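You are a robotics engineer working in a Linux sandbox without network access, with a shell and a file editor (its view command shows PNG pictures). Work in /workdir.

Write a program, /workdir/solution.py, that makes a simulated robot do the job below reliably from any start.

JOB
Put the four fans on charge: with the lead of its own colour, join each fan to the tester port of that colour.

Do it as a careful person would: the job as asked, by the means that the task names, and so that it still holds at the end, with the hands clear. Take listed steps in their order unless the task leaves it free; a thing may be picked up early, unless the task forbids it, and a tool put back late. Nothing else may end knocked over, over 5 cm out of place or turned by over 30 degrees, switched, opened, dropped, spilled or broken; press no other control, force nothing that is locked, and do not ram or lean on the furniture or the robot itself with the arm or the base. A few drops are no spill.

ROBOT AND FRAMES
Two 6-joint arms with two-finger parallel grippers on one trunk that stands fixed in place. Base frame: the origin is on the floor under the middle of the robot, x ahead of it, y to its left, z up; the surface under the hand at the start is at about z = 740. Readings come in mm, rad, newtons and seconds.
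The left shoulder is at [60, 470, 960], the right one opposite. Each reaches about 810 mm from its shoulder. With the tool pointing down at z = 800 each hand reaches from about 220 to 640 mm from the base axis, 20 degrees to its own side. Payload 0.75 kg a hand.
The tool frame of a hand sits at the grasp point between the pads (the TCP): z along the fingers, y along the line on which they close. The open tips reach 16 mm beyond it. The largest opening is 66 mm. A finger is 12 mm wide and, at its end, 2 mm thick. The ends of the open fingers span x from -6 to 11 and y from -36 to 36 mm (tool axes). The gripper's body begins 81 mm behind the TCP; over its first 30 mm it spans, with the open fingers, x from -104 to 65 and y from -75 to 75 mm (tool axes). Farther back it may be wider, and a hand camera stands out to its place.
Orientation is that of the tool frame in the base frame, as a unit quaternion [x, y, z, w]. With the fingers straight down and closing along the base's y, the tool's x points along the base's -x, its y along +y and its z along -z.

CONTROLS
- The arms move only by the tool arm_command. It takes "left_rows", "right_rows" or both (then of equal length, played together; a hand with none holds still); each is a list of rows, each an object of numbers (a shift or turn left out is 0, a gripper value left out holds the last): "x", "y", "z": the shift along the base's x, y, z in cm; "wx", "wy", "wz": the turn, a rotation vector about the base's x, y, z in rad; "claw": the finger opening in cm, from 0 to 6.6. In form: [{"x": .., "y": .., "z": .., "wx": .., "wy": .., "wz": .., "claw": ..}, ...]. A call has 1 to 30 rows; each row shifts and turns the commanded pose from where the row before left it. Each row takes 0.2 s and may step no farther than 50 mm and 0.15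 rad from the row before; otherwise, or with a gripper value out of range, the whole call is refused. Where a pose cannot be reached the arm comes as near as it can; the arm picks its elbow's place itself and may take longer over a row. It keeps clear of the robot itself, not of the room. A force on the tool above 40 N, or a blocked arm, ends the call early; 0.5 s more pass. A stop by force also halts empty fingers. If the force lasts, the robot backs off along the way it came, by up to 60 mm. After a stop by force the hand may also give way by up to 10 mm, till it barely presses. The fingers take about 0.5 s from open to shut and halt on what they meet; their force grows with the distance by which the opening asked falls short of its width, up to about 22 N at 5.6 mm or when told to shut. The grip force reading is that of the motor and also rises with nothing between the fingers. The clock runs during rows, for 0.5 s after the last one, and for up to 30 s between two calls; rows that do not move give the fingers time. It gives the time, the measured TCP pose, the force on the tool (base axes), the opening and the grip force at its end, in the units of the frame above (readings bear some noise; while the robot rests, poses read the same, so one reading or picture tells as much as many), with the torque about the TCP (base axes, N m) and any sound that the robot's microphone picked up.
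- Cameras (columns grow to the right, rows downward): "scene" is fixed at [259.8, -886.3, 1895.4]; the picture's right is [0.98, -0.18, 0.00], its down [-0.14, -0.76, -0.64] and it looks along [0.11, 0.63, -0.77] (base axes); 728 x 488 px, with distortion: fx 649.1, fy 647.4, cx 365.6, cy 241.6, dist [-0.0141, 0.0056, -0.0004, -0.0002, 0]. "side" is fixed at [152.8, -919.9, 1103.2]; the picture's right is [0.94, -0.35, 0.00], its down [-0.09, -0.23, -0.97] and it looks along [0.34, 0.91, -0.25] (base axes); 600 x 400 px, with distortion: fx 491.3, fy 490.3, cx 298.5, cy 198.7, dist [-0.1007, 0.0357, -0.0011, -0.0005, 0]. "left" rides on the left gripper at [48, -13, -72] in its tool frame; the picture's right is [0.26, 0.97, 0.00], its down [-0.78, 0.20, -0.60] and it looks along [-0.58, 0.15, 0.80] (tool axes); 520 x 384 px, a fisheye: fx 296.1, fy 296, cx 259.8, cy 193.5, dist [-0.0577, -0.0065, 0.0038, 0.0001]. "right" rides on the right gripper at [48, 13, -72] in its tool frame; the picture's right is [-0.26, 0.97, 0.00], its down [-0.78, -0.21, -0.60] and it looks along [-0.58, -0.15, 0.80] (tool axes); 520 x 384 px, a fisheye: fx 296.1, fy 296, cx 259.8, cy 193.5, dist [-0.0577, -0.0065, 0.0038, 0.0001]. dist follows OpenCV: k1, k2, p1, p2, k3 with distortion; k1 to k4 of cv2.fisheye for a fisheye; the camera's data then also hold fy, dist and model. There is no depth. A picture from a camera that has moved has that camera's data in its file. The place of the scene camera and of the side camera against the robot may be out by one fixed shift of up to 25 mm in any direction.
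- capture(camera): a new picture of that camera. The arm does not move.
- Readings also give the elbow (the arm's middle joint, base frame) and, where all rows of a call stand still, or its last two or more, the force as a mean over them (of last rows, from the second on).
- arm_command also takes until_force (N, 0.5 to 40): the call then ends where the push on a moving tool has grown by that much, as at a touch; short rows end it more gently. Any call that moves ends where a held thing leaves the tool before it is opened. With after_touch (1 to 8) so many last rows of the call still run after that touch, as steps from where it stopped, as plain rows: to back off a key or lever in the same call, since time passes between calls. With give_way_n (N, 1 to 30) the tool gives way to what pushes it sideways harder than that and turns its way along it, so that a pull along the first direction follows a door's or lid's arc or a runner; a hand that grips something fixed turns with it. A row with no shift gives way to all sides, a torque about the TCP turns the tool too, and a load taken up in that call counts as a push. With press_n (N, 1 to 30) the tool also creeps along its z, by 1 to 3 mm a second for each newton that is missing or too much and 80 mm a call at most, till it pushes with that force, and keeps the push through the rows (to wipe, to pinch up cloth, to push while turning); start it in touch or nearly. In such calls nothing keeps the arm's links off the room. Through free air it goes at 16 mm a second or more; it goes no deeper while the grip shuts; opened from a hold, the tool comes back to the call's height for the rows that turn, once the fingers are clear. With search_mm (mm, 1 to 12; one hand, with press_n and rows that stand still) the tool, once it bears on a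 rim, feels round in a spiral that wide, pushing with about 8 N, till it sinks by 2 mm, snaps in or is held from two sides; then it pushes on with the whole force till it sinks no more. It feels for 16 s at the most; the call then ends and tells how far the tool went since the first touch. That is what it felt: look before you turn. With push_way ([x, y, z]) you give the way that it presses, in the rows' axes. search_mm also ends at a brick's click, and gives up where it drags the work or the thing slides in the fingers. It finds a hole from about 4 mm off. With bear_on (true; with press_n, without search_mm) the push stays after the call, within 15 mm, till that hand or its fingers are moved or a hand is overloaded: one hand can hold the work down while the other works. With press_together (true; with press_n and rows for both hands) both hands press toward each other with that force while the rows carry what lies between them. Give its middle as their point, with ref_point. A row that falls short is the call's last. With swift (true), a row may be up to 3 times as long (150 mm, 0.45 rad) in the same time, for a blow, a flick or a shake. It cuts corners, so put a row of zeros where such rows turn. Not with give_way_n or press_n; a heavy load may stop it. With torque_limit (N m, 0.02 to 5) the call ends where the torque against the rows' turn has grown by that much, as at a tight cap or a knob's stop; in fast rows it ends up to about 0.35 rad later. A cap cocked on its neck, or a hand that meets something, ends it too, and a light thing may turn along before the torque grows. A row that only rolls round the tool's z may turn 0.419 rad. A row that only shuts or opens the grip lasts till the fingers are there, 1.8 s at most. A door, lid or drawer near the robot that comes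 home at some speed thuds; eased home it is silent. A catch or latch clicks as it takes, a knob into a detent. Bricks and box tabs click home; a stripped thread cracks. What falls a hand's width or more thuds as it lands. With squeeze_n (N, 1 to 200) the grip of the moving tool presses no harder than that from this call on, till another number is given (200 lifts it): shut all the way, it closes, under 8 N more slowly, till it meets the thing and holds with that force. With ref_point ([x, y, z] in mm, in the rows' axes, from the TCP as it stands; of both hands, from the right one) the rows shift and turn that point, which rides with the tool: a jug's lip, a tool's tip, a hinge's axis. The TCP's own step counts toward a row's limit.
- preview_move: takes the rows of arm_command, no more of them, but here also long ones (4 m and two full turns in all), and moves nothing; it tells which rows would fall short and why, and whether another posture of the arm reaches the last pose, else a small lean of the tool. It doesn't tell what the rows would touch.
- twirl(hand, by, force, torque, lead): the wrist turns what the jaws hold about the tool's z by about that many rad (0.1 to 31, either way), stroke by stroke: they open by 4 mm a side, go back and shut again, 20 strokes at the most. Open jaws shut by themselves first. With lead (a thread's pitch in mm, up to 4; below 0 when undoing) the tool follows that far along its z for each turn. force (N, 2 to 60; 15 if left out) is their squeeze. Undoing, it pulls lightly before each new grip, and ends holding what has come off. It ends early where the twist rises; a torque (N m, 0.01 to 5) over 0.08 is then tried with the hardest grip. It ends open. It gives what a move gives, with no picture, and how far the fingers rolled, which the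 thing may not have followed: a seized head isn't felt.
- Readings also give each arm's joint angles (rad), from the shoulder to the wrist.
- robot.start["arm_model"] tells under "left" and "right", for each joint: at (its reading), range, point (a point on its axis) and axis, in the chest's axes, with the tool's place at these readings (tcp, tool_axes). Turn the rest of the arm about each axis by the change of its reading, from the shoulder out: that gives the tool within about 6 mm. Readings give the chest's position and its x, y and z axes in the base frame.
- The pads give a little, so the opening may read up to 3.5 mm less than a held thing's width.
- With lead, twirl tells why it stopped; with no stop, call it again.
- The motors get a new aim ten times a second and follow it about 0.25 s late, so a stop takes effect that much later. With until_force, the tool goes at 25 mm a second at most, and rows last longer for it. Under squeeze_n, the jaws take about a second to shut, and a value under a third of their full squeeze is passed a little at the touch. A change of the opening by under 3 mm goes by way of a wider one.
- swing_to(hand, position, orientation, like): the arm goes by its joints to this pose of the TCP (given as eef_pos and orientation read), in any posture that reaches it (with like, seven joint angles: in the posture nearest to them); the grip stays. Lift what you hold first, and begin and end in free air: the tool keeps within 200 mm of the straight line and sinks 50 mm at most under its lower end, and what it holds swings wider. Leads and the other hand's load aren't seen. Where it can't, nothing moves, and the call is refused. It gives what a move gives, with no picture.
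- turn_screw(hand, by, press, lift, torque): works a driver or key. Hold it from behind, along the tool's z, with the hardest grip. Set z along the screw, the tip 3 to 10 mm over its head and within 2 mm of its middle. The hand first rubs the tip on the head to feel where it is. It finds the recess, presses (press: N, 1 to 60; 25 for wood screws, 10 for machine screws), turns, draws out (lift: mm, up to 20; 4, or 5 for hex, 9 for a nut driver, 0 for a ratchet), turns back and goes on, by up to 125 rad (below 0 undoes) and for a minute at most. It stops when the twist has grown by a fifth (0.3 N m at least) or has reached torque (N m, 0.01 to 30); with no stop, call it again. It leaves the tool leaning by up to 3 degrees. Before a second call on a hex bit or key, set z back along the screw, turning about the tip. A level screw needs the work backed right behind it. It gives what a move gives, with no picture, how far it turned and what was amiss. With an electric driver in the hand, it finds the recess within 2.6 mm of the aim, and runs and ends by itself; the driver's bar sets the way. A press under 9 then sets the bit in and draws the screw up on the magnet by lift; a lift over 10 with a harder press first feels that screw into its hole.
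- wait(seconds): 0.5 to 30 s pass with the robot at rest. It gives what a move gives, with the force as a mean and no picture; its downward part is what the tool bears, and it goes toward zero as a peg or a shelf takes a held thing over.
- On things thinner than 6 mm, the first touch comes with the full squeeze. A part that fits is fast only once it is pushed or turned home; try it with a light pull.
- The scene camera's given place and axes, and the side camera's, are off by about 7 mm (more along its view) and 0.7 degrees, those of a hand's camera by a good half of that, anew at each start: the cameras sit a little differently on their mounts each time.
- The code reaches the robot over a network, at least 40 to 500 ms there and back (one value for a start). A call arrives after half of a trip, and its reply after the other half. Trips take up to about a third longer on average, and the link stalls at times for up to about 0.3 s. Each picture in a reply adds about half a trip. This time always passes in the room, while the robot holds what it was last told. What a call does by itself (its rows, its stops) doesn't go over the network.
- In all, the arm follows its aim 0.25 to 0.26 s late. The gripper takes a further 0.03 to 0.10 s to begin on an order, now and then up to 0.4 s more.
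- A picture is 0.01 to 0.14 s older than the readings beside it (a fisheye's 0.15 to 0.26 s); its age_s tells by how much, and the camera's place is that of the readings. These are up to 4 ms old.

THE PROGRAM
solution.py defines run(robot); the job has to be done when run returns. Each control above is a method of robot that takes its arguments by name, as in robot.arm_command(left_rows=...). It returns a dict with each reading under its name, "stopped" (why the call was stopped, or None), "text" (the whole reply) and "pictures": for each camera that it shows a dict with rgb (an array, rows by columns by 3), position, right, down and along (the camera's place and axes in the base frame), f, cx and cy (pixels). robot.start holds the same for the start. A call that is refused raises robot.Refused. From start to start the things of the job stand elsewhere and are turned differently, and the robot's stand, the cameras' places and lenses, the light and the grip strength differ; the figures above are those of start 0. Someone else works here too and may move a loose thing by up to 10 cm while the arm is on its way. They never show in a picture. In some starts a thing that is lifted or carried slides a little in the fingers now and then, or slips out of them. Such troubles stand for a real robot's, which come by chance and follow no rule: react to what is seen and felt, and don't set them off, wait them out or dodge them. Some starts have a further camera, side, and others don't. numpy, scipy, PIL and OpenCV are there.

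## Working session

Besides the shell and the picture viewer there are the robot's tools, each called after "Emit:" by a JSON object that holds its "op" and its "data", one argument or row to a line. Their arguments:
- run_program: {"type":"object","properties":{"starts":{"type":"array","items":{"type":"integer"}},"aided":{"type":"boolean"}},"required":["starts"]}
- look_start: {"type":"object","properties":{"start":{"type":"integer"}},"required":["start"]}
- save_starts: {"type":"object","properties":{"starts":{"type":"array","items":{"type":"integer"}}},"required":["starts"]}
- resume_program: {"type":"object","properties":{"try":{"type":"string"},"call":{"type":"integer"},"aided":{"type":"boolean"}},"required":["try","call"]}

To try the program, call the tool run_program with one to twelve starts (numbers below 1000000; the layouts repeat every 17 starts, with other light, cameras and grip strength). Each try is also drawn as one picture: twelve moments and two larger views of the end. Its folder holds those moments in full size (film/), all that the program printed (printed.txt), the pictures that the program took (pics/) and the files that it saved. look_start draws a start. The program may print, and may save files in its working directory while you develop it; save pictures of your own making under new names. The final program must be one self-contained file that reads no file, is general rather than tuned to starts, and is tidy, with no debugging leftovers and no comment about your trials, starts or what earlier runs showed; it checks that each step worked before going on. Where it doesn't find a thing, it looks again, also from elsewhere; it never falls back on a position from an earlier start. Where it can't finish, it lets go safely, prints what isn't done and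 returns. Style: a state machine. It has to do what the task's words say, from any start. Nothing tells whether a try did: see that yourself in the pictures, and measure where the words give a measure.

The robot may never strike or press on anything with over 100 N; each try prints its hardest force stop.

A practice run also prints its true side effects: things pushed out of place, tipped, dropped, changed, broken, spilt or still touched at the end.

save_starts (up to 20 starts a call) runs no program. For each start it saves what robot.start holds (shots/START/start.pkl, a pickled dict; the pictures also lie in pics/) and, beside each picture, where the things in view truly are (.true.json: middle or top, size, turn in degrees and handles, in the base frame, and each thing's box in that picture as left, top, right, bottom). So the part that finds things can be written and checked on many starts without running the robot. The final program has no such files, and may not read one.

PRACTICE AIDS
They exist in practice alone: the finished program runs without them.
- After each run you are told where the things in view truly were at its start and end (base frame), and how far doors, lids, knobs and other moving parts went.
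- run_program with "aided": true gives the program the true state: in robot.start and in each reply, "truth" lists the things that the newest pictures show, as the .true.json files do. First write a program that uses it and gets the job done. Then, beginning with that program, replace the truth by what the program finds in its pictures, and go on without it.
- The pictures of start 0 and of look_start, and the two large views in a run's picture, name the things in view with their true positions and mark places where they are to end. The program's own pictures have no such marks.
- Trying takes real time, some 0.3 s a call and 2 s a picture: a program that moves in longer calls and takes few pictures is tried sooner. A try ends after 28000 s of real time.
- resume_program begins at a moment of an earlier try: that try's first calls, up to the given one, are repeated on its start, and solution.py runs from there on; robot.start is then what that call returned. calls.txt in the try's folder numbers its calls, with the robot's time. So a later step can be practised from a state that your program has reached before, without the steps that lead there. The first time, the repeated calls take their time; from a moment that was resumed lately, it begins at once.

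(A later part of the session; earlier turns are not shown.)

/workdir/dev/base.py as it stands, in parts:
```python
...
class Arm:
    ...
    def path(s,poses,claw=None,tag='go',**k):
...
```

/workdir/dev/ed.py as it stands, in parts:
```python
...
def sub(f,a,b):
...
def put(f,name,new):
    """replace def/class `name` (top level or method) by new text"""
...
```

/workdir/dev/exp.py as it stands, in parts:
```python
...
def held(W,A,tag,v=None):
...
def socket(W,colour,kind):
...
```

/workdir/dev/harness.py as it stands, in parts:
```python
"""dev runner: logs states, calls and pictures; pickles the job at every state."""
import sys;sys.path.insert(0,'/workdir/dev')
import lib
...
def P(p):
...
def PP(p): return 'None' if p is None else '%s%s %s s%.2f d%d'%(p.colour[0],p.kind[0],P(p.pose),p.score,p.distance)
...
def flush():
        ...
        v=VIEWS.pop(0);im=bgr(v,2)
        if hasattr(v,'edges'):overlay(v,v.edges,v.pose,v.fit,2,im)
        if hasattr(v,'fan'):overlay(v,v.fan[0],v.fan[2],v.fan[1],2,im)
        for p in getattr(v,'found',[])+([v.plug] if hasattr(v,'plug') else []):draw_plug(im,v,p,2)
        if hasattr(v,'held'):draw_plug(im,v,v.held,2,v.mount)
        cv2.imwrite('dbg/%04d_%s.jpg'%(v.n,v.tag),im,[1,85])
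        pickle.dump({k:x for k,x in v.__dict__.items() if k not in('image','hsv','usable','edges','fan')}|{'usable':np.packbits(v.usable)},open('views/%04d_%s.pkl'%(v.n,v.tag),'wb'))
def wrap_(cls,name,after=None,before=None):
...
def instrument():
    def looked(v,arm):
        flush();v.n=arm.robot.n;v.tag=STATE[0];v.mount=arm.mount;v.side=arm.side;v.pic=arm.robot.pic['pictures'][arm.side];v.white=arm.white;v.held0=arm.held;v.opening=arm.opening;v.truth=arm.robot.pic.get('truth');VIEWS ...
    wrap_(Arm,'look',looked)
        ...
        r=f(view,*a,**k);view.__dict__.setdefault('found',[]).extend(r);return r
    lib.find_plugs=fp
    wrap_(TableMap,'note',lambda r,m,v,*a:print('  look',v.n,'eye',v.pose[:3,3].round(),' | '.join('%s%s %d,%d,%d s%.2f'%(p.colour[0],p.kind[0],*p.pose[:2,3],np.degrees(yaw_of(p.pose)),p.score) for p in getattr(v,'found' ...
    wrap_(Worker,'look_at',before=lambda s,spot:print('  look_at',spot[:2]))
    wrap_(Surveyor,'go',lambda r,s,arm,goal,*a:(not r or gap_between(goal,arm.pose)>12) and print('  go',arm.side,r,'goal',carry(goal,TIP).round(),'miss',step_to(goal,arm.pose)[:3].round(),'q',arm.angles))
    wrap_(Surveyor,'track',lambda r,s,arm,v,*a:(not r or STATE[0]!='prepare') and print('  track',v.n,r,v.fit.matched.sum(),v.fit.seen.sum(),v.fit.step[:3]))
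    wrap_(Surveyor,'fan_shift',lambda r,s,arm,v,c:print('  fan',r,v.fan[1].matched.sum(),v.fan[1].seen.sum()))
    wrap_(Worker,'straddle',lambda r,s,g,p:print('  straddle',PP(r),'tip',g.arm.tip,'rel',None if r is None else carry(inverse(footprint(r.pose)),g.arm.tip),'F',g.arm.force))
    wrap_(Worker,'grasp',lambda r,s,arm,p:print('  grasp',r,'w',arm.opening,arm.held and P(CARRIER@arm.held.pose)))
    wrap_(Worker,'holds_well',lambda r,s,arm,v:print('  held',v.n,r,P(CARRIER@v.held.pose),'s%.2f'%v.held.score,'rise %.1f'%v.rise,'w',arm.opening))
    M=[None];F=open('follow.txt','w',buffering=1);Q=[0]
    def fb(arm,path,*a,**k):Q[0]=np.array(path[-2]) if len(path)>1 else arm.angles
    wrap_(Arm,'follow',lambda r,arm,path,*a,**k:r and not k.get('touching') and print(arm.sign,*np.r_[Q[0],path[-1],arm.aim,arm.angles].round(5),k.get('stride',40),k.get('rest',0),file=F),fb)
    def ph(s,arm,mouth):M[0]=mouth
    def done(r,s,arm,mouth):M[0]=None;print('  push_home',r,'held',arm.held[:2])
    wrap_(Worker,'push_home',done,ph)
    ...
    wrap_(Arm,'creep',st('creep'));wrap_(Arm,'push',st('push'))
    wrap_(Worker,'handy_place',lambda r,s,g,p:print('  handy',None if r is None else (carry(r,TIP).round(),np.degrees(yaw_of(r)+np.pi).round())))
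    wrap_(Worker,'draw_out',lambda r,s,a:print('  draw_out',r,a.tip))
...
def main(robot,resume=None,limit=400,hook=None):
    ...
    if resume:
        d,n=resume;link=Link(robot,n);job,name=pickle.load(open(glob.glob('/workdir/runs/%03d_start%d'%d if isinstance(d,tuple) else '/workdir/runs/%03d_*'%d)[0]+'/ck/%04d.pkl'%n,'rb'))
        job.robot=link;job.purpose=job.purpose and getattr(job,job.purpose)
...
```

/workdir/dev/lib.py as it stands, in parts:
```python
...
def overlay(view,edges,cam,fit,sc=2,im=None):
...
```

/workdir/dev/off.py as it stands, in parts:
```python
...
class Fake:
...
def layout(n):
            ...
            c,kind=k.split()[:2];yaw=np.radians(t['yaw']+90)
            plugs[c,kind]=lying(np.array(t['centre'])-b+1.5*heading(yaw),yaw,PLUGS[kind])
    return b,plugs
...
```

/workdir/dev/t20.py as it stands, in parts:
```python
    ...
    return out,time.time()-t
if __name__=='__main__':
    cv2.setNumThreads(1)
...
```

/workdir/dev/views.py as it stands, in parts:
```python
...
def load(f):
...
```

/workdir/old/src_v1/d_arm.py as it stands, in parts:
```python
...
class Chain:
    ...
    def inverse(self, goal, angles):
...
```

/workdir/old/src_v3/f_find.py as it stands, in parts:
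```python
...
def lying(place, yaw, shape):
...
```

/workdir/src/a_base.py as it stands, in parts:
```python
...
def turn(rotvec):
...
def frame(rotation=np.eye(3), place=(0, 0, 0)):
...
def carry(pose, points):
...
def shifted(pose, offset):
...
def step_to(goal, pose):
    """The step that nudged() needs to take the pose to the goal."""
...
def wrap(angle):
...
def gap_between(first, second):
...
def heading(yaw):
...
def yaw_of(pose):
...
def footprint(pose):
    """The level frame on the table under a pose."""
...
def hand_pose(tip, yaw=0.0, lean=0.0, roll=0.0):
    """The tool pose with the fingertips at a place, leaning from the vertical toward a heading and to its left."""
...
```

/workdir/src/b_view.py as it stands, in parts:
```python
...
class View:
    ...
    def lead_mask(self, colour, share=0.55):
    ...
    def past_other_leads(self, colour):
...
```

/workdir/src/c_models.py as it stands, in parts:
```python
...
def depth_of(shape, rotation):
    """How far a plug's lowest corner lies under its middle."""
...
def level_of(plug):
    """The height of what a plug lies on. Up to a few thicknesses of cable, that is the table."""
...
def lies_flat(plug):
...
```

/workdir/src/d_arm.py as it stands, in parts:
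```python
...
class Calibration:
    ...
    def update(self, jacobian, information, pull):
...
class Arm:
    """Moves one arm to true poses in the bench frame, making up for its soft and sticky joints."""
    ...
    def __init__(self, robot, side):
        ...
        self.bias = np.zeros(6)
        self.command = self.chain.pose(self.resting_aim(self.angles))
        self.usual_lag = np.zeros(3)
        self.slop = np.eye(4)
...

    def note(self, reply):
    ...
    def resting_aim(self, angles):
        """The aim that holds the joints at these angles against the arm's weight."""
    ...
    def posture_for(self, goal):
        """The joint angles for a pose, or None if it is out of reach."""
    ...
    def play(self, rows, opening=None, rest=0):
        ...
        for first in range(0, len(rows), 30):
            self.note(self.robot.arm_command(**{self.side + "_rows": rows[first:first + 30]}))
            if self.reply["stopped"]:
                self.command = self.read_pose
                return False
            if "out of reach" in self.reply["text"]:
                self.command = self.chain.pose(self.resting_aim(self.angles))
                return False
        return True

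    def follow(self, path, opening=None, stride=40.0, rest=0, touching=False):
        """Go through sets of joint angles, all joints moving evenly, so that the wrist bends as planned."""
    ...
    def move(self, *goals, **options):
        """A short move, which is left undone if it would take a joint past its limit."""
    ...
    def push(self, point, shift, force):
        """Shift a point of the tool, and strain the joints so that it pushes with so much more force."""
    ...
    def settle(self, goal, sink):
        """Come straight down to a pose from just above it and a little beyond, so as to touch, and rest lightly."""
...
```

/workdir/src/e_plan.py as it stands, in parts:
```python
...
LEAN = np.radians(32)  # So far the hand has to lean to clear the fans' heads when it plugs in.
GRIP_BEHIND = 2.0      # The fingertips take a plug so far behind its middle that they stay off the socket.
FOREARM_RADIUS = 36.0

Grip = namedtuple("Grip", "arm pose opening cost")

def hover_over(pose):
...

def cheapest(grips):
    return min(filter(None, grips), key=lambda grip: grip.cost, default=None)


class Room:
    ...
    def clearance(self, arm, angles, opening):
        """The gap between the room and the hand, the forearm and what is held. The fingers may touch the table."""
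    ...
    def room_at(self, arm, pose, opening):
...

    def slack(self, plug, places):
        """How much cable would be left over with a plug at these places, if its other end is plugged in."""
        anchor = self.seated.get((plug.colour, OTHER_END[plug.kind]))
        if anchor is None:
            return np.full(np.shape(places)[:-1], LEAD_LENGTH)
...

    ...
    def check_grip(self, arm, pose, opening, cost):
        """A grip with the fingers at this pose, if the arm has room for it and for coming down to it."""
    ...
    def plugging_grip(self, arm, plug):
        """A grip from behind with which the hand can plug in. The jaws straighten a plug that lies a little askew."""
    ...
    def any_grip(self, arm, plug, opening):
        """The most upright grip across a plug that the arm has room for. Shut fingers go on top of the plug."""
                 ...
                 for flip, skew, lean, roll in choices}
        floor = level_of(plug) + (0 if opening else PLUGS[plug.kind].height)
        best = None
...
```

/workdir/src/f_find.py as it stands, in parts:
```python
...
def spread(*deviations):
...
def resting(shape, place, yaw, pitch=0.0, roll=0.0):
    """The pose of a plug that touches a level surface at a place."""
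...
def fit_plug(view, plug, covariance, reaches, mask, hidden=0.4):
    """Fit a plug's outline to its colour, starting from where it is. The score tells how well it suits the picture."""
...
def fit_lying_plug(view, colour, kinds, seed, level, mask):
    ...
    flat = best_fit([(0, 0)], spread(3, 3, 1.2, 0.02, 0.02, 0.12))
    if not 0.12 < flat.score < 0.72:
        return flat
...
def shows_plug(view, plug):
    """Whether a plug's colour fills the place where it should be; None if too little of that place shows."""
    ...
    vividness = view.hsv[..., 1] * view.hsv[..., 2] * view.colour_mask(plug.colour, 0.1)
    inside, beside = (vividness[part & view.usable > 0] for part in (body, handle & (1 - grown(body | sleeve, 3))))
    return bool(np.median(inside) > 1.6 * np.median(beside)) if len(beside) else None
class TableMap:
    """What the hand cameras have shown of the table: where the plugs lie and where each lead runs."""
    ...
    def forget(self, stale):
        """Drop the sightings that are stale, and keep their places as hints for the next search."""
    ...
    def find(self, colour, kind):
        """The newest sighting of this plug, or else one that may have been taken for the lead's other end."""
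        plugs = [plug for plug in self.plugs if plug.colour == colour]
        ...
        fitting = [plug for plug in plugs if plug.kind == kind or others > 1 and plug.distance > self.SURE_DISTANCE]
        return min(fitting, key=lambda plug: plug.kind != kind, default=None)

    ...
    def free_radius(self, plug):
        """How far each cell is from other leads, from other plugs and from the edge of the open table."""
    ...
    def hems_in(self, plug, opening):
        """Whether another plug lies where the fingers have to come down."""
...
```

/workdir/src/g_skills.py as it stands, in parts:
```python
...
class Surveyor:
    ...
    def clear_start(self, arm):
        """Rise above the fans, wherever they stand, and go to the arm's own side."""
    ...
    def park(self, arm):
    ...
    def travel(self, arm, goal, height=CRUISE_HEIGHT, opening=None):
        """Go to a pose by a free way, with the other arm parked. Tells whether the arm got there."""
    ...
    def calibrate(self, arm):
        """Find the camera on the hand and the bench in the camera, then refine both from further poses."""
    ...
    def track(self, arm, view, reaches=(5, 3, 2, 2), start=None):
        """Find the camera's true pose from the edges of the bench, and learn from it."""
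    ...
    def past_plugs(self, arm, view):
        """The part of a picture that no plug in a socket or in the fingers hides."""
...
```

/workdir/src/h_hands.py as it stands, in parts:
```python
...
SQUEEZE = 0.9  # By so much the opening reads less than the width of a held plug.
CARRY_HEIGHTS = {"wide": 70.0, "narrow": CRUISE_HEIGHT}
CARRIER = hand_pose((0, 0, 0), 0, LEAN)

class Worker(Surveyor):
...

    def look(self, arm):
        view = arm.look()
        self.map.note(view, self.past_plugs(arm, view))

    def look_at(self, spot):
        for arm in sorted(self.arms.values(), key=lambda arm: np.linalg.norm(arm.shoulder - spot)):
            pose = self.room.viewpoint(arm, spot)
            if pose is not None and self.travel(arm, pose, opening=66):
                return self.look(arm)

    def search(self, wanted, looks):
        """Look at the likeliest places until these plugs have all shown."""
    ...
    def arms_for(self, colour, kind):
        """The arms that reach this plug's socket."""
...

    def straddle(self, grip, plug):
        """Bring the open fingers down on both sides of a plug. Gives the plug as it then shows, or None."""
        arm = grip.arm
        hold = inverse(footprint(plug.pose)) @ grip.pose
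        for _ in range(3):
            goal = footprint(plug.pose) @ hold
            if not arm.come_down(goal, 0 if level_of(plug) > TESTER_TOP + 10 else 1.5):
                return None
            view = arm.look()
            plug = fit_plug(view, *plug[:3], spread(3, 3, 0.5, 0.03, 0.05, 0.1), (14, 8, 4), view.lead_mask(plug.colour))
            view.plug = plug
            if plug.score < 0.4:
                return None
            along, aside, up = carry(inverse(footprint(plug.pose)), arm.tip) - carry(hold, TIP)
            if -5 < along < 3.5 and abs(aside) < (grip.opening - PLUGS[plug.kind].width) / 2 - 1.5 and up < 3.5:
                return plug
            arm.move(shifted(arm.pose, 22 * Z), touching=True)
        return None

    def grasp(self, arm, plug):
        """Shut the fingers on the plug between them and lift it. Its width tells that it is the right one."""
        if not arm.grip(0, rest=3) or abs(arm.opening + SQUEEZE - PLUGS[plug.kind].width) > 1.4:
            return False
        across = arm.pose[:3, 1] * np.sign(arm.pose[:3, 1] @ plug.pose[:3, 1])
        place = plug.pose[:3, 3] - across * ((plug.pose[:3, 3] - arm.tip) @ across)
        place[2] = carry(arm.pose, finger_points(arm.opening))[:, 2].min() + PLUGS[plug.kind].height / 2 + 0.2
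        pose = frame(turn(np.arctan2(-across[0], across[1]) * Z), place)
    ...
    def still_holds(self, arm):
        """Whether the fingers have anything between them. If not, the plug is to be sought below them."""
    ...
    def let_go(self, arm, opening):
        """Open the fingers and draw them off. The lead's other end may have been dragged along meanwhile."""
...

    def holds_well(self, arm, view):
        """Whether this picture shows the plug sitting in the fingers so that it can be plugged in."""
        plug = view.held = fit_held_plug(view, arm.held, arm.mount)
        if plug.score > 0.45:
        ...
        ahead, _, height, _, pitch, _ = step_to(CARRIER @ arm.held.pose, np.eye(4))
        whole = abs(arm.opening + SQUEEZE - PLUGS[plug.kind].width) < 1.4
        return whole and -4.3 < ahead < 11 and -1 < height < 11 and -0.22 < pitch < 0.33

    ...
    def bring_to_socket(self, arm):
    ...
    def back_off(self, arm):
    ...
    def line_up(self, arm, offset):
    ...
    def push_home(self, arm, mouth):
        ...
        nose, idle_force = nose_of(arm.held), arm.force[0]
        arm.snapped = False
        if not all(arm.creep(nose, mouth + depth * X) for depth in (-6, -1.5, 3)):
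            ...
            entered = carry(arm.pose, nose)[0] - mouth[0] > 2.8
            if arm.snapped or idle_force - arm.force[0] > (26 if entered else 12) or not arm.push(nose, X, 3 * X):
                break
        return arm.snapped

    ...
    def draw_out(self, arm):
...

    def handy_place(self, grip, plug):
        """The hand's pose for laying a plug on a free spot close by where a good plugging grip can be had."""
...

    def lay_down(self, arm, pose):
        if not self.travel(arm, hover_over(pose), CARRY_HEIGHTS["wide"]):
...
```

```bash
cd /workdir && cat > /tmp/e2.py <<'E'
import sys;sys.path.insert(0,'/workdir/dev')
from ed import *
sub('f_find.py','vividness[part & view.usable > 0]','vividness[(part & view.usable) > 0]')
sub('f_find.py','''"""The newest sighting of this plug, or else one that may have been taken for the lead's other end."""''','''"""The newest clear sighting of this plug, or else one that may have been taken for the lead's other end."""''')
sub('f_find.py','key=lambda plug: plug.kind != kind, default=None)','key=lambda plug: (plug.kind != kind, plug.score < 0.6), default=None)')
sub('d_arm.py','''            self.note(self.robot.arm_command(**{self.side + "_rows": rows[first:first + 30]}))
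            if self.reply["stopped"]:
                self.command = self.read_pose
                return False
            if "out of reach" in self.reply["text"]:
''','''            try:
                self.note(self.robot.arm_command(**{self.side + "_rows": rows[first:first + 30]}))
                short = "out of reach" in self.reply["text"]
            except self.robot.Refused:
                short = True
            if self.reply["stopped"]:
                self.command = self.read_pose
                return False
            if short:
''')
sub('e_plan.py','''FOREARM_RADIUS = 36.0
''','''FOREARM_RADIUS = 36.0
ARCH_HALF = 235.0      # A lead that is plugged in at both ends arches over the table within so far of the middle.
''')
sub('e_plan.py','''def cheapest(''','''def under_arches(places):
    return (np.abs(places[..., 1]) < ARCH_HALF) & (places[..., 0] < TESTER_DEPTH)


def cheapest(''')
sub('e_plan.py','''    def slack(self, plug, places):
        """How much cable would be left over with a plug at these places, if its other end is plugged in."""
        anchor = self.seated.get((plug.colour, OTHER_END[plug.kind]))
''','''    def anchor_of(self, plug):
        """The other end of a plug's lead, if that is plugged in."""
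        return self.seated.get((plug.colour, OTHER_END[plug.kind]))

    def slack(self, plug, places):
        """How much cable would be left over with a plug at these places."""
        anchor = self.anchor_of(plug)
''')
sub('e_plan.py','floor = level_of(plug) + (0 if opening else PLUGS[plug.kind].height)','floor = level_of(plug) + (0 if opening else 2 * depth_of(PLUGS[plug.kind], plug.pose[:3, :3]))')
# ---- hands
put('h_hands.py','look','''
    def look(self, arm):
        view = arm.look()
        self.map.note(self.past_plugs(arm, view))
        return view
''')
sub('h_hands.py','''                return self.look(arm)
''','''                self.look(arm)
                return
''')
put('h_hands.py','straddle','''
    def straddle(self, grip, plug):
        """Bring the fingers down on both sides of a plug. Gives the plug as it then shows, or None.

        They open only just above it, so that no lead that arches over it gets between them.
        """
        arm, shape = grip.arm, PLUGS[plug.kind]
        hold = inverse(footprint(plug.pose)) @ grip.pose
        for _ in range(3):
            goal = footprint(plug.pose) @ hold
            above = shifted(goal, (2 * depth_of(shape, plug.pose[:3, :3]) + 6) * Z)
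            if not (arm.move(above, stride=12) and arm.grip(grip.opening) and arm.settle(goal, 1.5)):
                return None
            view = arm.look().past_other_leads(plug.colour)
            seen = fit_plug(view, plug, spread(3, 3, 0.5, 0.03, 0.05, 0.1), (14, 8, 4), view.lead_mask(plug.colour))
            if seen.score < 0.4:
                return plug
            plug = seen
            along, aside, up = carry(inverse(footprint(plug.pose)), arm.tip) - carry(hold, TIP)
            if -5 < along < 3.5 and abs(aside) < (grip.opening - shape.width) / 2 - 1.5 and up < 3.5:
                return plug
            arm.move(shifted(arm.pose, 20 * Z), touching=True)
        return None
''')
sub('h_hands.py','''        """Shut the fingers on the plug between them and lift it. Its width tells that it is the right one."""
        if not arm.grip(0, rest=3) or abs(arm.opening + SQUEEZE - PLUGS[plug.kind].width) > 1.4:
            return False
''','''        """Shut the fingers on the plug between them and lift it, unless they have caught more or less than that."""
        shape = PLUGS[plug.kind]
        if not (arm.grip(0, rest=3) and shape.height - 2 < arm.opening + SQUEEZE < shape.width + 1.4):
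            return False
''')
sub('h_hands.py','[:, 2].min() + PLUGS[plug.kind].height / 2 + 0.2','[:, 2].min() + shape.height / 2 + 0.2')
sub('h_hands.py','''    def holds_well(self, arm, view):''','''    def holds_by_sides(self, arm):
        return abs(arm.opening + SQUEEZE - PLUGS[arm.held.kind].width) < 1.4

    def holds_well(self, arm, view):''')
sub('h_hands.py','plug = view.held = fit_held_plug','plug = fit_held_plug')
sub('h_hands.py','''        whole = abs(arm.opening + SQUEEZE - PLUGS[plug.kind].width) < 1.4
        return whole and''','''        return self.holds_by_sides(arm) and''')
sub('h_hands.py','arm.snapped = False','arm.heard.discard("snap")')
sub('h_hands.py','if arm.snapped or idle_force - arm.force[0] > (26 if entered else 12) or not arm.push(nose, X, 3 * X):','''too_hard = idle_force - arm.force[0] > (26 if entered else 12)
            if "snap" in arm.heard or too_hard or not arm.push(nose, X, 3 * X):''')
sub('h_hands.py','return arm.snapped','return "snap" in arm.heard')
put('h_hands.py','handy_place','''
    def laying_costs(self, plug, cells, free):
        """Good places for a plug are free, close by, handy for both arms, and stretch the cable if it twists the plug."""
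        slack = self.room.slack(plug, cells)
        costs = np.abs(np.linalg.norm(cells - plug.pose[:3, 3], axis=1) - 70) / 150 + np.maximum(0, 50 - free) / 12
        costs += np.maximum(0, 15 - slack) + np.maximum(0, cells[:, 0] - 40) / 120
        if plug.kind == "narrow":
            costs += 3 * under_arches(cells)
        if not lies_flat(plug):
            costs += np.minimum(slack, 300) / 80
        return np.where((free > 20) & (np.abs(cells[:, 1]) < 480), costs, np.inf)

    def handy_place(self, grip, plug, tilt):
        """The hand's pose for laying the held plug where a good plugging grip can be had, heading away from its cable."""
        cells = self.map.cells[::5, ::5].reshape(-1, 3) * (1, 1, 0)
        costs = self.laying_costs(plug, cells, self.map.free_radius(plug)[::5, ::5].ravel())
        source = carry(footprint((self.room.anchor_of(plug) or plug).pose), -130 * X)
        away = np.arctan2(cells[:, 1] - source[1], cells[:, 0] - source[0])
        hand = inverse(shifted(footprint(plug.pose), level_of(plug) * Z)) @ grip.pose
        hand = frame(turn(tilt * X), 15 * abs(tilt) * Z) @ hand
        inserters, opening = self.arms_for(*plug[:2]), PLUGS[plug.kind].width + 17

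        def cost(cell, yaw):
            return costs[cell] + 0.35 * abs(wrap(yaw - yaw_of(plug.pose))) + 0.7 * abs(wrap(yaw - away[cell]))

        choices = product(np.flatnonzero(costs < 12), np.arange(16) * np.pi / 8)
        for cell, yaw in sorted(choices, key=lambda choice: cost(*choice)):
            pose = frame(turn(yaw * Z), cells[cell]) @ hand
            pickups = [hand_pose(cells[cell] + ahead * heading(yaw), yaw + skew, LEAN)
                       for ahead, skew in ((0, 0), (15, 0.3), (15, -0.3))]
            if (any(all(self.room.room_at(arm, pickup, opening) > 14 for pickup in pickups) for arm in inserters)
                    and self.room.check_grip(grip.arm, pose, LAYING_OPENING, 0) and self.glide_to(grip.arm, pose)):
                return pose
        return None
''')
put('h_hands.py','lay_down','''
    def glide_to(self, arm, pose):
        """Poses on a way down that draws the held plug forward, so that its cable comes to lie flat; None if blocked."""
        back = 45 * Z - 70 * heading(yaw_of(pose @ arm.held.pose))
        poses = [shifted(pose, share * back + 12 * Z) for share in (1, 0.5, 0)]
        postures = [arm.posture_for(pose) for pose in poses]
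        if any(angles is None or self.room.clearance(arm, angles, arm.opening) < 8 for angles in postures):
            return None
        return poses if np.abs(np.diff(postures, axis=0)).max() < 0.6 else None

    def lay_down(self, arm, pose):
        way = self.glide_to(arm, pose) or [hover_over(pose), shifted(pose, 12 * Z)]
        if not (self.travel(arm, way[0], CARRY_HEIGHTS["wide"]) and arm.move(*way[1:], stride=15)):
            return False
        arm.settle(pose, -1)
        self.map.hints[arm.held[:2]] = arm.tip
        self.let_go(arm, LAYING_OPENING)
        return True
''')
sub('h_hands.py','''CARRIER = hand''','''LAYING_OPENING = 36.0
CARRIER = hand''')
s=open('/workdir/src/h_hands.py').read().rstrip('\n')
open('/workdir/src/h_hands.py','w').write(s+'''

    def empty_sockets(self):
        """The plugs that should be in their sockets and that the pictures show to be gone."""
        verdicts = {key: [] for key in self.room.seated}
        for side, aside in product((1, -1), (110, 55, 170)):
            keys = [key for key, plug in self.room.seated.items() if side * plug.pose[1, 3] > 0 and not any(verdicts[key])]
            pose = hand_pose((-70, side * aside, 200), 0, 0.1)
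            for arm in sorted(self.arms.values(), key=lambda arm: np.linalg.norm(arm.shoulder - pose[:3, 3])):
                if keys and self.travel(arm, pose, 200, opening=66):
                    view = arm.look()
                    self.track(arm, view)
                    for key in keys:
                        verdicts[key].append(shows_plug(view, self.room.seated[key]))
                    break
        return [key for key, shown in verdicts.items() if False in shown and True not in shown]
''')
E
python /tmp/e2.py && cat > src/i_job.py <<'E'


# ---------------------------------------------------------------- the state machine

MOST_SETBACKS = 12
NOSE_OFFSETS = [(0, 0, 0), (0, 0, 0), (0, 0, 1.3), (0, 0, -1.3)]
TOPPLING_ROLL = 0.65


class Job(Worker):
    """Each state is a method that does one step, checks it and gives the next state."""

    def __init__(self, robot):
        super().__init__(robot)
        self.order = [(colour, kind) for kind in PLUGS for colour in HUES]
        self.setbacks, self.misses, self.topples = Counter(), Counter(), Counter()
        self.key = self.plug = self.grip = self.purpose = None
        self.inspected = False

    def setback(self, weight, state=None):
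        """Count a setback against the plug in hand, and go on with a state or choose afresh."""
        self.setbacks[self.key] += weight
        return state or self.choose

    def prepare(self):
        for arm in self.arms.values():
            self.clear_start(arm)
        for arm in self.arms.values():
            if not any(self.calibrate(arm) for _ in range(2)):
                print("The %s hand's camera did not find the tester." % arm.side)
                return self.finish
            self.park(arm)
        if set(self.fan_colours) != set(HUES):
            print("The colours of the fans did not show.")
            return self.finish
        return self.survey

    def survey(self):
        """Find the leads. The wide plugs go first, inner leads before outer; then the narrow ones, topmost first."""
        self.map = TableMap(self.room)
        self.search(self.order, 12)
        ys = {plug.colour: plug.pose[1, 3] for plug in self.map.plugs}
        colours = sorted(HUES, key=lambda colour: (ys.get(colour, 0) < 0, abs(ys.get(colour, np.inf))))
        self.order = [(colour, "wide") for colour in colours] + [(colour, "narrow") for colour in colours[::-1]]
        return self.choose

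    def plugs_left(self):
        return [key for key in self.order if key not in self.room.seated and self.setbacks[key] < MOST_SETBACKS]

    def lying_in_front(self):
        """The narrow plugs that lie where leads will arch over them."""
        plugs = filter(None, (self.sighting(*key) for key in self.plugs_left() if key[1] == "narrow"))
        return [plug[:2] for plug in plugs if under_arches(plug.pose[:3, 3])]

    def choose(self):
        left = self.plugs_left()
        if any("pop" in arm.heard for arm in self.arms.values()) or not (left or self.inspected):
            return self.inspect
        if not left:
            return self.finish
        self.inspected = False
        if all(kind == "narrow" for _, kind in left):
            self.search(left, 5)
        in_front = self.lying_in_front()
        self.key = min(left, key=lambda key: (key[1] == "narrow", self.setbacks[key] // 6, key not in in_front))
        return self.find

    def find(self):
        """Look for the plug, and for the other end of its lead, by which it can be drawn out if it is hidden."""
        colour, kind = self.key
        ends = [(colour, end) for end in (kind, OTHER_END[kind]) if (colour, end) not in self.room.seated]
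        self.search(ends[:1], 14)
        self.search(ends[1:], 3)
        self.plug = next(filter(None, (self.sighting(*end) for end in ends)), None)
        return self.approach if self.plug else self.setback(3)

    def sighting(self, colour, kind):
        plug = self.map.find(colour, kind)
        return plug and plug._replace(kind=kind)

    def plan(self, plug):
        """The purpose and the grip: plug it in, else lay it elsewhere, else drag it into the open."""
        opening = PLUGS[plug.kind].width + (12 if lies_flat(plug) else 20)
        if self.misses[plug[:2]] < 2 and not self.map.hems_in(plug, opening):
            in_front = self.lying_in_front()
            must_wait = plug[:2] != self.key or self.key in in_front and len(in_front) > 1
            grip = lies_flat(plug) and not must_wait and self.plugging_grip(plug)
            if grip and not self.map.hems_in(plug, grip.opening):
                return self.deliver, grip
            grip = self.any_grip(plug, opening)
            if grip:
                return self.relocate, grip
        return self.free, self.any_grip(plug, 0)

    def approach(self):
        """Hover over the plug with shut fingers and look at it closely. Someone may have moved it meanwhile."""
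        expected = self.plug
        if self.setbacks[self.key] >= MOST_SETBACKS:
            return self.choose
        self.purpose, self.grip = self.plan(expected)
        if self.grip is None:
            self.misses[expected[:2]] = 0
            self.plug = self.sighting(expected.colour, OTHER_END[expected.kind])
            if self.plug and expected[:2] == self.key:
                return self.approach
            self.map.forget(lambda plug: plug.colour == expected.colour)
            return self.setback(3)
        if not self.travel(self.grip.arm, hover_over(self.grip.pose), opening=0):
            return self.setback(1)
        self.map.forget(lambda plug: gap_between(plug.pose, expected.pose) < 9)
        view = self.look(self.grip.arm)
        self.plug = self.sighting(*expected[:2]) or shows_plug(view, expected) and expected
        if not self.plug:
            return self.setback(0.5)
        if not self.adjust_grip(expected):
            return self.setback(0.5, self.approach)
        return self.free if self.purpose == self.free else self.pick

    def adjust_grip(self, expected):
        """Fit the planned grip to the plug as it now shows. Tells whether that plan still serves."""
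        purposes = [self.deliver, self.relocate, self.free]
        harder = purposes.index(self.plan(self.plug)[0]) - purposes.index(self.purpose)
        if harder > 0 or harder < 0 and expected.distance > self.map.SURE_DISTANCE:
            return False
        now, before = footprint(self.plug.pose), footprint(expected.pose)
        leeway = 1 + self.setbacks[self.key] / 3
        if gap_between(now, before) > 14 * leeway or abs(wrap(yaw_of(now) - yaw_of(before))) > 0.2 * leeway:
            return False
        pose = shifted(now @ inverse(before) @ self.grip.pose, (level_of(self.plug) - level_of(expected)) * Z)
        self.grip = self.grip._replace(pose=pose)
        return self.room.room_at(self.grip.arm, pose, self.grip.opening) > 1

    def free(self):
        self.misses[self.plug[:2]] = 0
        return self.setback(0.5 if self.drag(self.grip, self.plug) else 2)

    def pick(self):
        arm = self.grip.arm
        plug = self.straddle(self.grip, self.plug)
        if plug is None or not self.grasp(arm, plug):
            self.let_go(arm, self.grip.opening)
            self.map.forget(lambda other: other.colour == self.plug.colour)
            self.misses[self.plug[:2]] += 1
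            return self.setback(1)
        mate = self.sighting(plug.colour, OTHER_END[plug.kind])
        if not (self.room.anchor_of(plug) or mate and (self.plugging_grip(mate) or self.any_grip(mate, 26))):
            self.draw_out(arm)
        if not self.still_holds(arm):
            return self.setback(0.5)
        return self.purpose if self.holds_by_sides(arm) else self.relocate

    def relocate(self):
        """Lay the plug where it can be taken afresh. One that stood on its side is let go tilted, so that it topples."""
        arm, tilt = self.grip.arm, 0.0
        if arm.opening + SQUEEZE < PLUGS[arm.held.kind].height + 1.4:
            self.topples[self.key] += 1
            tilt = TOPPLING_ROLL * (-1) ** self.topples[self.key]
        for pose in (self.handy_place(self.grip, self.plug, tilt), self.grip.pose, self.grip.pose):
            if pose is not None and self.still_holds(arm):
                self.lay_down(arm, pose)
        if self.still_holds(arm):
            self.let_go(arm, LAYING_OPENING)
        return self.setback(0.5)

    def deliver(self):
        arm = self.grip.arm
        arrived = self.bring_to_socket(arm)
        if not self.still_holds(arm):
            return self.setback(0.5)
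        return self.insert if arrived else self.setback(1, self.relocate)

    def insert(self):
        arm = self.grip.arm
        for offset in NOSE_OFFSETS:
            view = arm.look()
            self.track(arm, view)
            if not self.holds_well(arm, view):
                break
            mouth = self.line_up(arm, offset)
            if mouth is not None and self.push_home(arm, mouth):
                self.leave_in_socket(arm)
                return self.choose
            if self.still_holds(arm):
                self.back_off(arm)
            if not self.still_holds(arm):
                return self.setback(0.5)
        return self.setback(1, self.relocate)

    def inspect(self):
        """See that each plug is still in its socket. One that has come out is left to do again."""
        for arm in self.arms.values():
            arm.heard.clear()
        for key in self.empty_sockets():
            self.map.hints[key] = self.room.seated.pop(key).pose[:3, 3] * (0, 1, 0) - 50 * X
            self.setbacks[key] += 1
        self.inspected = True
        return self.choose

    def finish(self):
        for arm in self.arms.values():
            if self.room:
                self.park(arm)
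        for colour, kind in self.order:
            if not self.room or (colour, kind) not in self.room.seated:
                print("Not done: the %s plug of the %s lead is not in its socket." % (kind, colour))
        return None


def run(robot):
    state = Job(robot).prepare
    while state:
        state = state()
E
cat > /tmp/e3.py <<'E'
import sys;sys.path.insert(0,'/workdir/dev')
from ed import *
H='/workdir/dev/harness.py'
sub(H,"""        if hasattr(v,'edges'):overlay(v,v.edges,v.pose,v.fit,2,im)
        if hasattr(v,'fan'):overlay(v,v.fan[0],v.fan[2],v.fan[1],2,im)
""","""        if hasattr(v,'edges'):overlay(v,v.edges,v.pose,v.fit,2,im)
        if hasattr(v,'fan'):overlay(v,v.fan[0],v.fan[2],v.fan[1],2,im)
        if v.tag=='pick' and v.last:v.plug=v.last[0]
        del v.last
""")
sub(H,"v.truth=arm.robot.pic.get('truth');","v.truth=arm.robot.pic.get('truth');v.found=[];v.last=[];")
sub(H,"""    lib.find_plugs=fp
""","""    lib.find_plugs=fp
    L={}
    def hook(name,after):
        f=getattr(lib,name)
        def g(*a,**k):
            r=f(*a,**k);after(r,*a,**k);return r
        setattr(lib,name,g)
    hook('fit_edges',lambda r,v,e,pc,*a:L.update(edges=e,fit=r,pc=pc))
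    hook('fit_plug',lambda r,v,*a:v.last.__setitem__(slice(None),[r]))
    hook('fit_held_plug',lambda r,v,*a:setattr(v,'held',r))
    hook('shows_plug',lambda r,v,p:(r is not True or STATE[0]!='inspect') and print('  shows',v.n,p[:2],r))
    wrap_(Surveyor,'track',lambda r,s,arm,v,*a:v.__dict__.update(edges=L['edges'],fit=L['fit']))
    wrap_(Surveyor,'fan_shift',lambda r,s,arm,v,c:setattr(v,'fan',(L['edges'],L['fit'],L['pc'](L['fit'].step))))
""")
sub(H,"'rise %.1f'%v.rise,","")
sub(H,"'%s%s %d,%d,%d s%.2f'%(p.colour[0],p.kind[0],*p.pose[:2,3],np.degrees(yaw_of(p.pose)),p.score)","'%s%s %d,%d,%d s%.2f%s'%(p.colour[0],p.kind[0],*p.pose[:2,3],np.degrees(yaw_of(p.pose)),p.score,' TILT'*(not lies_flat(p))+' TOP'*bool(level_of(p)))")
sub(H,"lambda r,s,g,p:print('  handy',None if r is None else (carry(r,TIP).round(),np.degrees(yaw_of(r)+np.pi).round()))","lambda r,s,g,p,t:print('  handy',t,None if r is None else P(r@g.arm.held.pose))")
sub(H,"gap_between(goal,arm.pose)>12","gap_between(goal,arm.pose)>8")
sub(H,"print('  straddle',PP(r),","print('  straddle','blind' if r is p else PP(r),")
sub('/workdir/dev/off.py',"lying(np.array(t['centre'])-b+1.5*heading(yaw),yaw,PLUGS[kind])","resting(PLUGS[kind],(np.array(t['centre'])-b+1.5*heading(yaw))*(1,1,0),yaw)")
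E
python /tmp/e3.py; cd dev; cat > t27.py <<'E'
from views import *
from off import *
import time
# replay of the detector on saved views
def replay(v,job):
    m=TableMap(job.room);m.note(job.past_plugs(job.arms[v.side],v));return m.plugs
def job_at(v):
    d='/workdir/runs/'+v.name.split(':')[0];fs=[f for f in sorted(glob.glob(d+'/ck/*.pkl')) if int(f[-8:-4])<v.n]
    job=pickle.load(open(fs[-1],'rb'))[0]
    for a in job.arms.values():a.held=None
    return job
def S(p):
    e=Rotation.from_matrix(p.pose[:3,:3]).as_euler('ZYX',degrees=True)
    return '%s%s %d,%d,%d (%d,%d,%d) s%.2f'%(p.colour[0],p.kind[0],*p.pose[:3,3],*e,p.score)
if __name__=='__main__':
    for a in sys.argv[1:]:
        run,ns=a.split(':')
        for n in ns.split(','):
            v=view(run,int(n));t=time.time();r=replay(v,job_at(v));print(v.name,'%.1fs'%(time.time()-t),' | '.join(map(S,r)))
E
python t27.py 027_start41:131,134,137,140,142,148 027_start38:204,206,210 027_start39:143,145 027_start43:262,274 027_start34:178,180,203,299,304; python - <<'E'
import sys;sys.path.insert(0,'/workdir/dev')
from off import *
for n in (0,5):
  for side in ('left','right'):
    a=Arm(Fake(n),side);d=step_to(a.read_pose,a.command);print(d[:3],1000*a.read_pose[:3,:3].T@d[3:])
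E
```

```text
027_start41:0131_find 0.6s yn -20,-283,3 (-22,0,0) s1.00 | bn 120,-328,4 (-21,0,0) s0.94 | bw -66,-198,9 (-17,35,-16) s0.80
027_start41:0134_approach 0.3s bn -62,-196,10 (-50,24,-2) s0.46
027_start41:0137_find 0.5s yn -20,-283,2 (-22,0,0) s1.00 | bn 119,-329,4 (-21,0,0) s0.89 | bw -66,-198,10 (-17,34,-19) s0.80
027_start41:0140_find 0.5s yn -22,-281,3 (-21,0,0) s1.00 | bn 114,-325,3 (-22,0,0) s0.85 | bw -68,-199,9 (-16,36,-15) s0.80
027_start41:0142_approach 0.5s yn -20,-282,1 (-22,0,0) s1.00
027_start41:0148_approach 0.4s 
027_start38:0204_find 0.3s pn 0,295,6 (51,1,94) s0.77 | gn 26,270,3 (57,0,0) s1.00
027_start38:0206_approach 0.2s gn 27,269,3 (56,0,0) s1.00
027_start38:0210_approach 0.1s pn -2,292,9 (52,6,94) s0.80 | gn 27,269,3 (57,0,0) s0.97
027_start39:0143_find 0.4s yn 138,-268,3 (-25,0,0) s0.97 | yw 160,-225,3 (-25,0,0) s0.97 | bw 76,-353,3 (22,0,0) s1.00 | bn 94,-397,3 (22,0,0) s0.97
027_start39:0145_approach 0.1s yn 138,-268,2 (-25,0,0) s0.85 | yw 159,-225,2 (-25,0,0) s0.78
027_start43:0262_approach 0.1s gn -56,122,4 (12,0,0) s0.91
027_start43:0274_find 0.1s gn -54,123,4 (11,0,0) s0.74
027_start34:0178_find 0.1s yn -57,-186,3 (15,0,0) s0.83
027_start34:0180_approach 0.1s yn -57,-187,3 (14,0,0) s0.83
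027_start34:0203_find 0.1s yn -44,-269,2 (-13,0,0) s0.97
027_start34:0299_inspect 0.0s 
027_start34:0304_inspect 0.0s 
[ -0.78   0.45 -10.95] [-16.99  22.05  -0.05]
[ -0.69  -0.58 -10.58] [20.66 17.7   0.11]
[  0.42  -0.84 -12.04] [-22.5   18.34   0.14]
[ -0.61  -0.5  -11.68] [21.98 18.25  0.12]
```

```bash
cd /workdir/dev && python - <<'E'
from ed import *
sub('d_arm.py','''        self.command = self.chain.pose(self.resting_aim(self.angles))
        self.usual''','''        self.command = self.chain.pose(0.28 * self.angles + 0.72 * self.resting_aim(self.angles))  # Friction bears the rest.
        self.usual''')
E
cat > /tmp/d.py <<'E'
import sys;sys.path.insert(0,'/workdir/dev')
from t27 import *
import lib
f=lib.fit_plug
def g(*a,**k):
    r=f(*a,**k);print('   ',S(r));return r
lib.fit_plug=g
f2=lib.plug_seeds
def g2(*a):
    r=f2(*a);r and print('seeds',np.array(r)[:,:2].round().tolist());return r
lib.plug_seeds=g2
v=view('027_start38',206);replay(v,job_at(v))
v=view('027_start41',142);replay(v,job_at(v))
E
python /tmp/d.py | cut -c1-150 | head -60
```

```text
seeds [[25.0, 265.0], [32.0, 275.0]]
    gn 27,269,3 (56,0,0) s1.00
    gn 27,269,3 (-123,0,0) s0.22
seeds [[-1.0, 294.0], [10.0, 308.0], [-9.0, 285.0]]
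    pn 4,300,3 (41,0,0) s0.11
    pn -5,292,3 (-133,0,0) s0.06
    pn 4,300,3 (41,0,0) s0.11
    pn 0,299,4 (-128,0,0) s0.09
    pn -5,292,3 (-133,0,0) s0.11
    pn -3,290,3 (63,0,0) s0.02
seeds [[-52.0, -193.0], [-43.0, -138.0], [-54.0, -133.0], [-47.0, -182.0]]
    bw -48,-193,4 (-91,0,0) s0.15
    bn -49,-193,3 (-85,0,0) s0.17
    bw -49,-186,4 (71,0,0) s0.10
    bn -49,-184,2 (91,0,0) s0.24
    bw -53,-194,8 (-102,-8,90) s0.12
    bw -59,-193,9 (-86,19,-3) s0.20
    bw -56,-194,7 (-96,-9,-16) s0.12
    bw -64,-193,11 (-101,20,40) s0.06
    bw -63,-193,12 (-95,13,-38) s0.14
    bn -51,-193,3 (-94,-3,116) s0.20
    bn -58,-193,10 (-84,29,3) s0.05
    bn -55,-194,6 (-97,-9,-4) s0.13
    bn -62,-192,10 (-93,9,44) s0.12
    bn -61,-195,9 (-106,2,-42) s0.18
    bw -53,-187,6 (71,-1,65) s0.08
    bw -62,-186,10 (65,21,21) s0.17
    bw -55,-183,6 (81,10,16) s0.19
    bw -66,-188,11 (68,17,38) s0.11
    bw -60,-187,13 (68,15,-40) s0.03
    bn -52,-186,3 (78,11,55) s0.24
    bn -58,-187,8 (69,19,13) s0.16
    bn -53,-185,7 (63,-20,2) s0.02
    bn -61,-187,9 (64,17,41) s0.26
    bn -60,-185,10 (65,17,-46) s0.09
    bw -32,-141,5 (-45,0,0) s0.04
    bn -32,-141,4 (-41,0,0) s0.06
    bw -55,-138,3 (168,0,0) s0.07
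    bn -55,-136,3 (171,0,0) s0.10
    bw -44,-141,3 (-16,0,0) s0.04
    bn -43,-141,3 (-27,0,0) s0.12
    bw -59,-139,4 (176,0,0) s0.07
    bn -58,-137,4 (176,0,0) s0.11
    bw -51,-191,3 (-114,0,0) s0.14
    bn -50,-193,3 (-91,0,0) s0.21
    bw -49,-186,4 (71,0,0) s0.10
    bn -49,-185,2 (92,1,0) s0.18
    bw -56,-193,6 (-120,1,103) s0.13
    bw -59,-193,10 (-110,19,-1) s0.03
    bw -55,-192,6 (-96,-7,-17) s0.09
    bw -62,-191,11 (-116,17,36) s0.03
    bw -65,-194,10 (-110,14,-54) s0.04
    bn -52,-192,4 (-110,-18,125) s0.14
    bn -60,-191,10 (-109,30,4) s0.01
    bn -56,-192,6 (-112,-18,-2) s0.10
    bn -59,-191,10 (-104,16,36) s0.06
    bn -60,-192,12 (-108,6,-21) s0.18
    bw -54,-187,6 (71,-1,65) s0.07
    bw -64,-187,11 (69,19,24) s0.15
    bw -54,-186,7 (76,-5,3) s0.11
```

```bash
cd /workdir/dev && python - <<'E'
from ed import *
sub('f_find.py','if not 0.12 < flat.score < 0.72:','if flat.score > 0.72:')
E
python t27.py 027_start38:206 027_start41:134,148; python -m pyflakes --version 2>&1 | head -1
```

```text
027_start38:0206_approach 0.1s pn 0,294,8 (51,6,92) s0.77 | gn 27,269,3 (56,0,0) s1.00
027_start41:0134_approach 0.3s bn -62,-196,10 (-50,24,-2) s0.46
027_start41:0148_approach 0.4s 
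python3.13: No module named pyflakes
```

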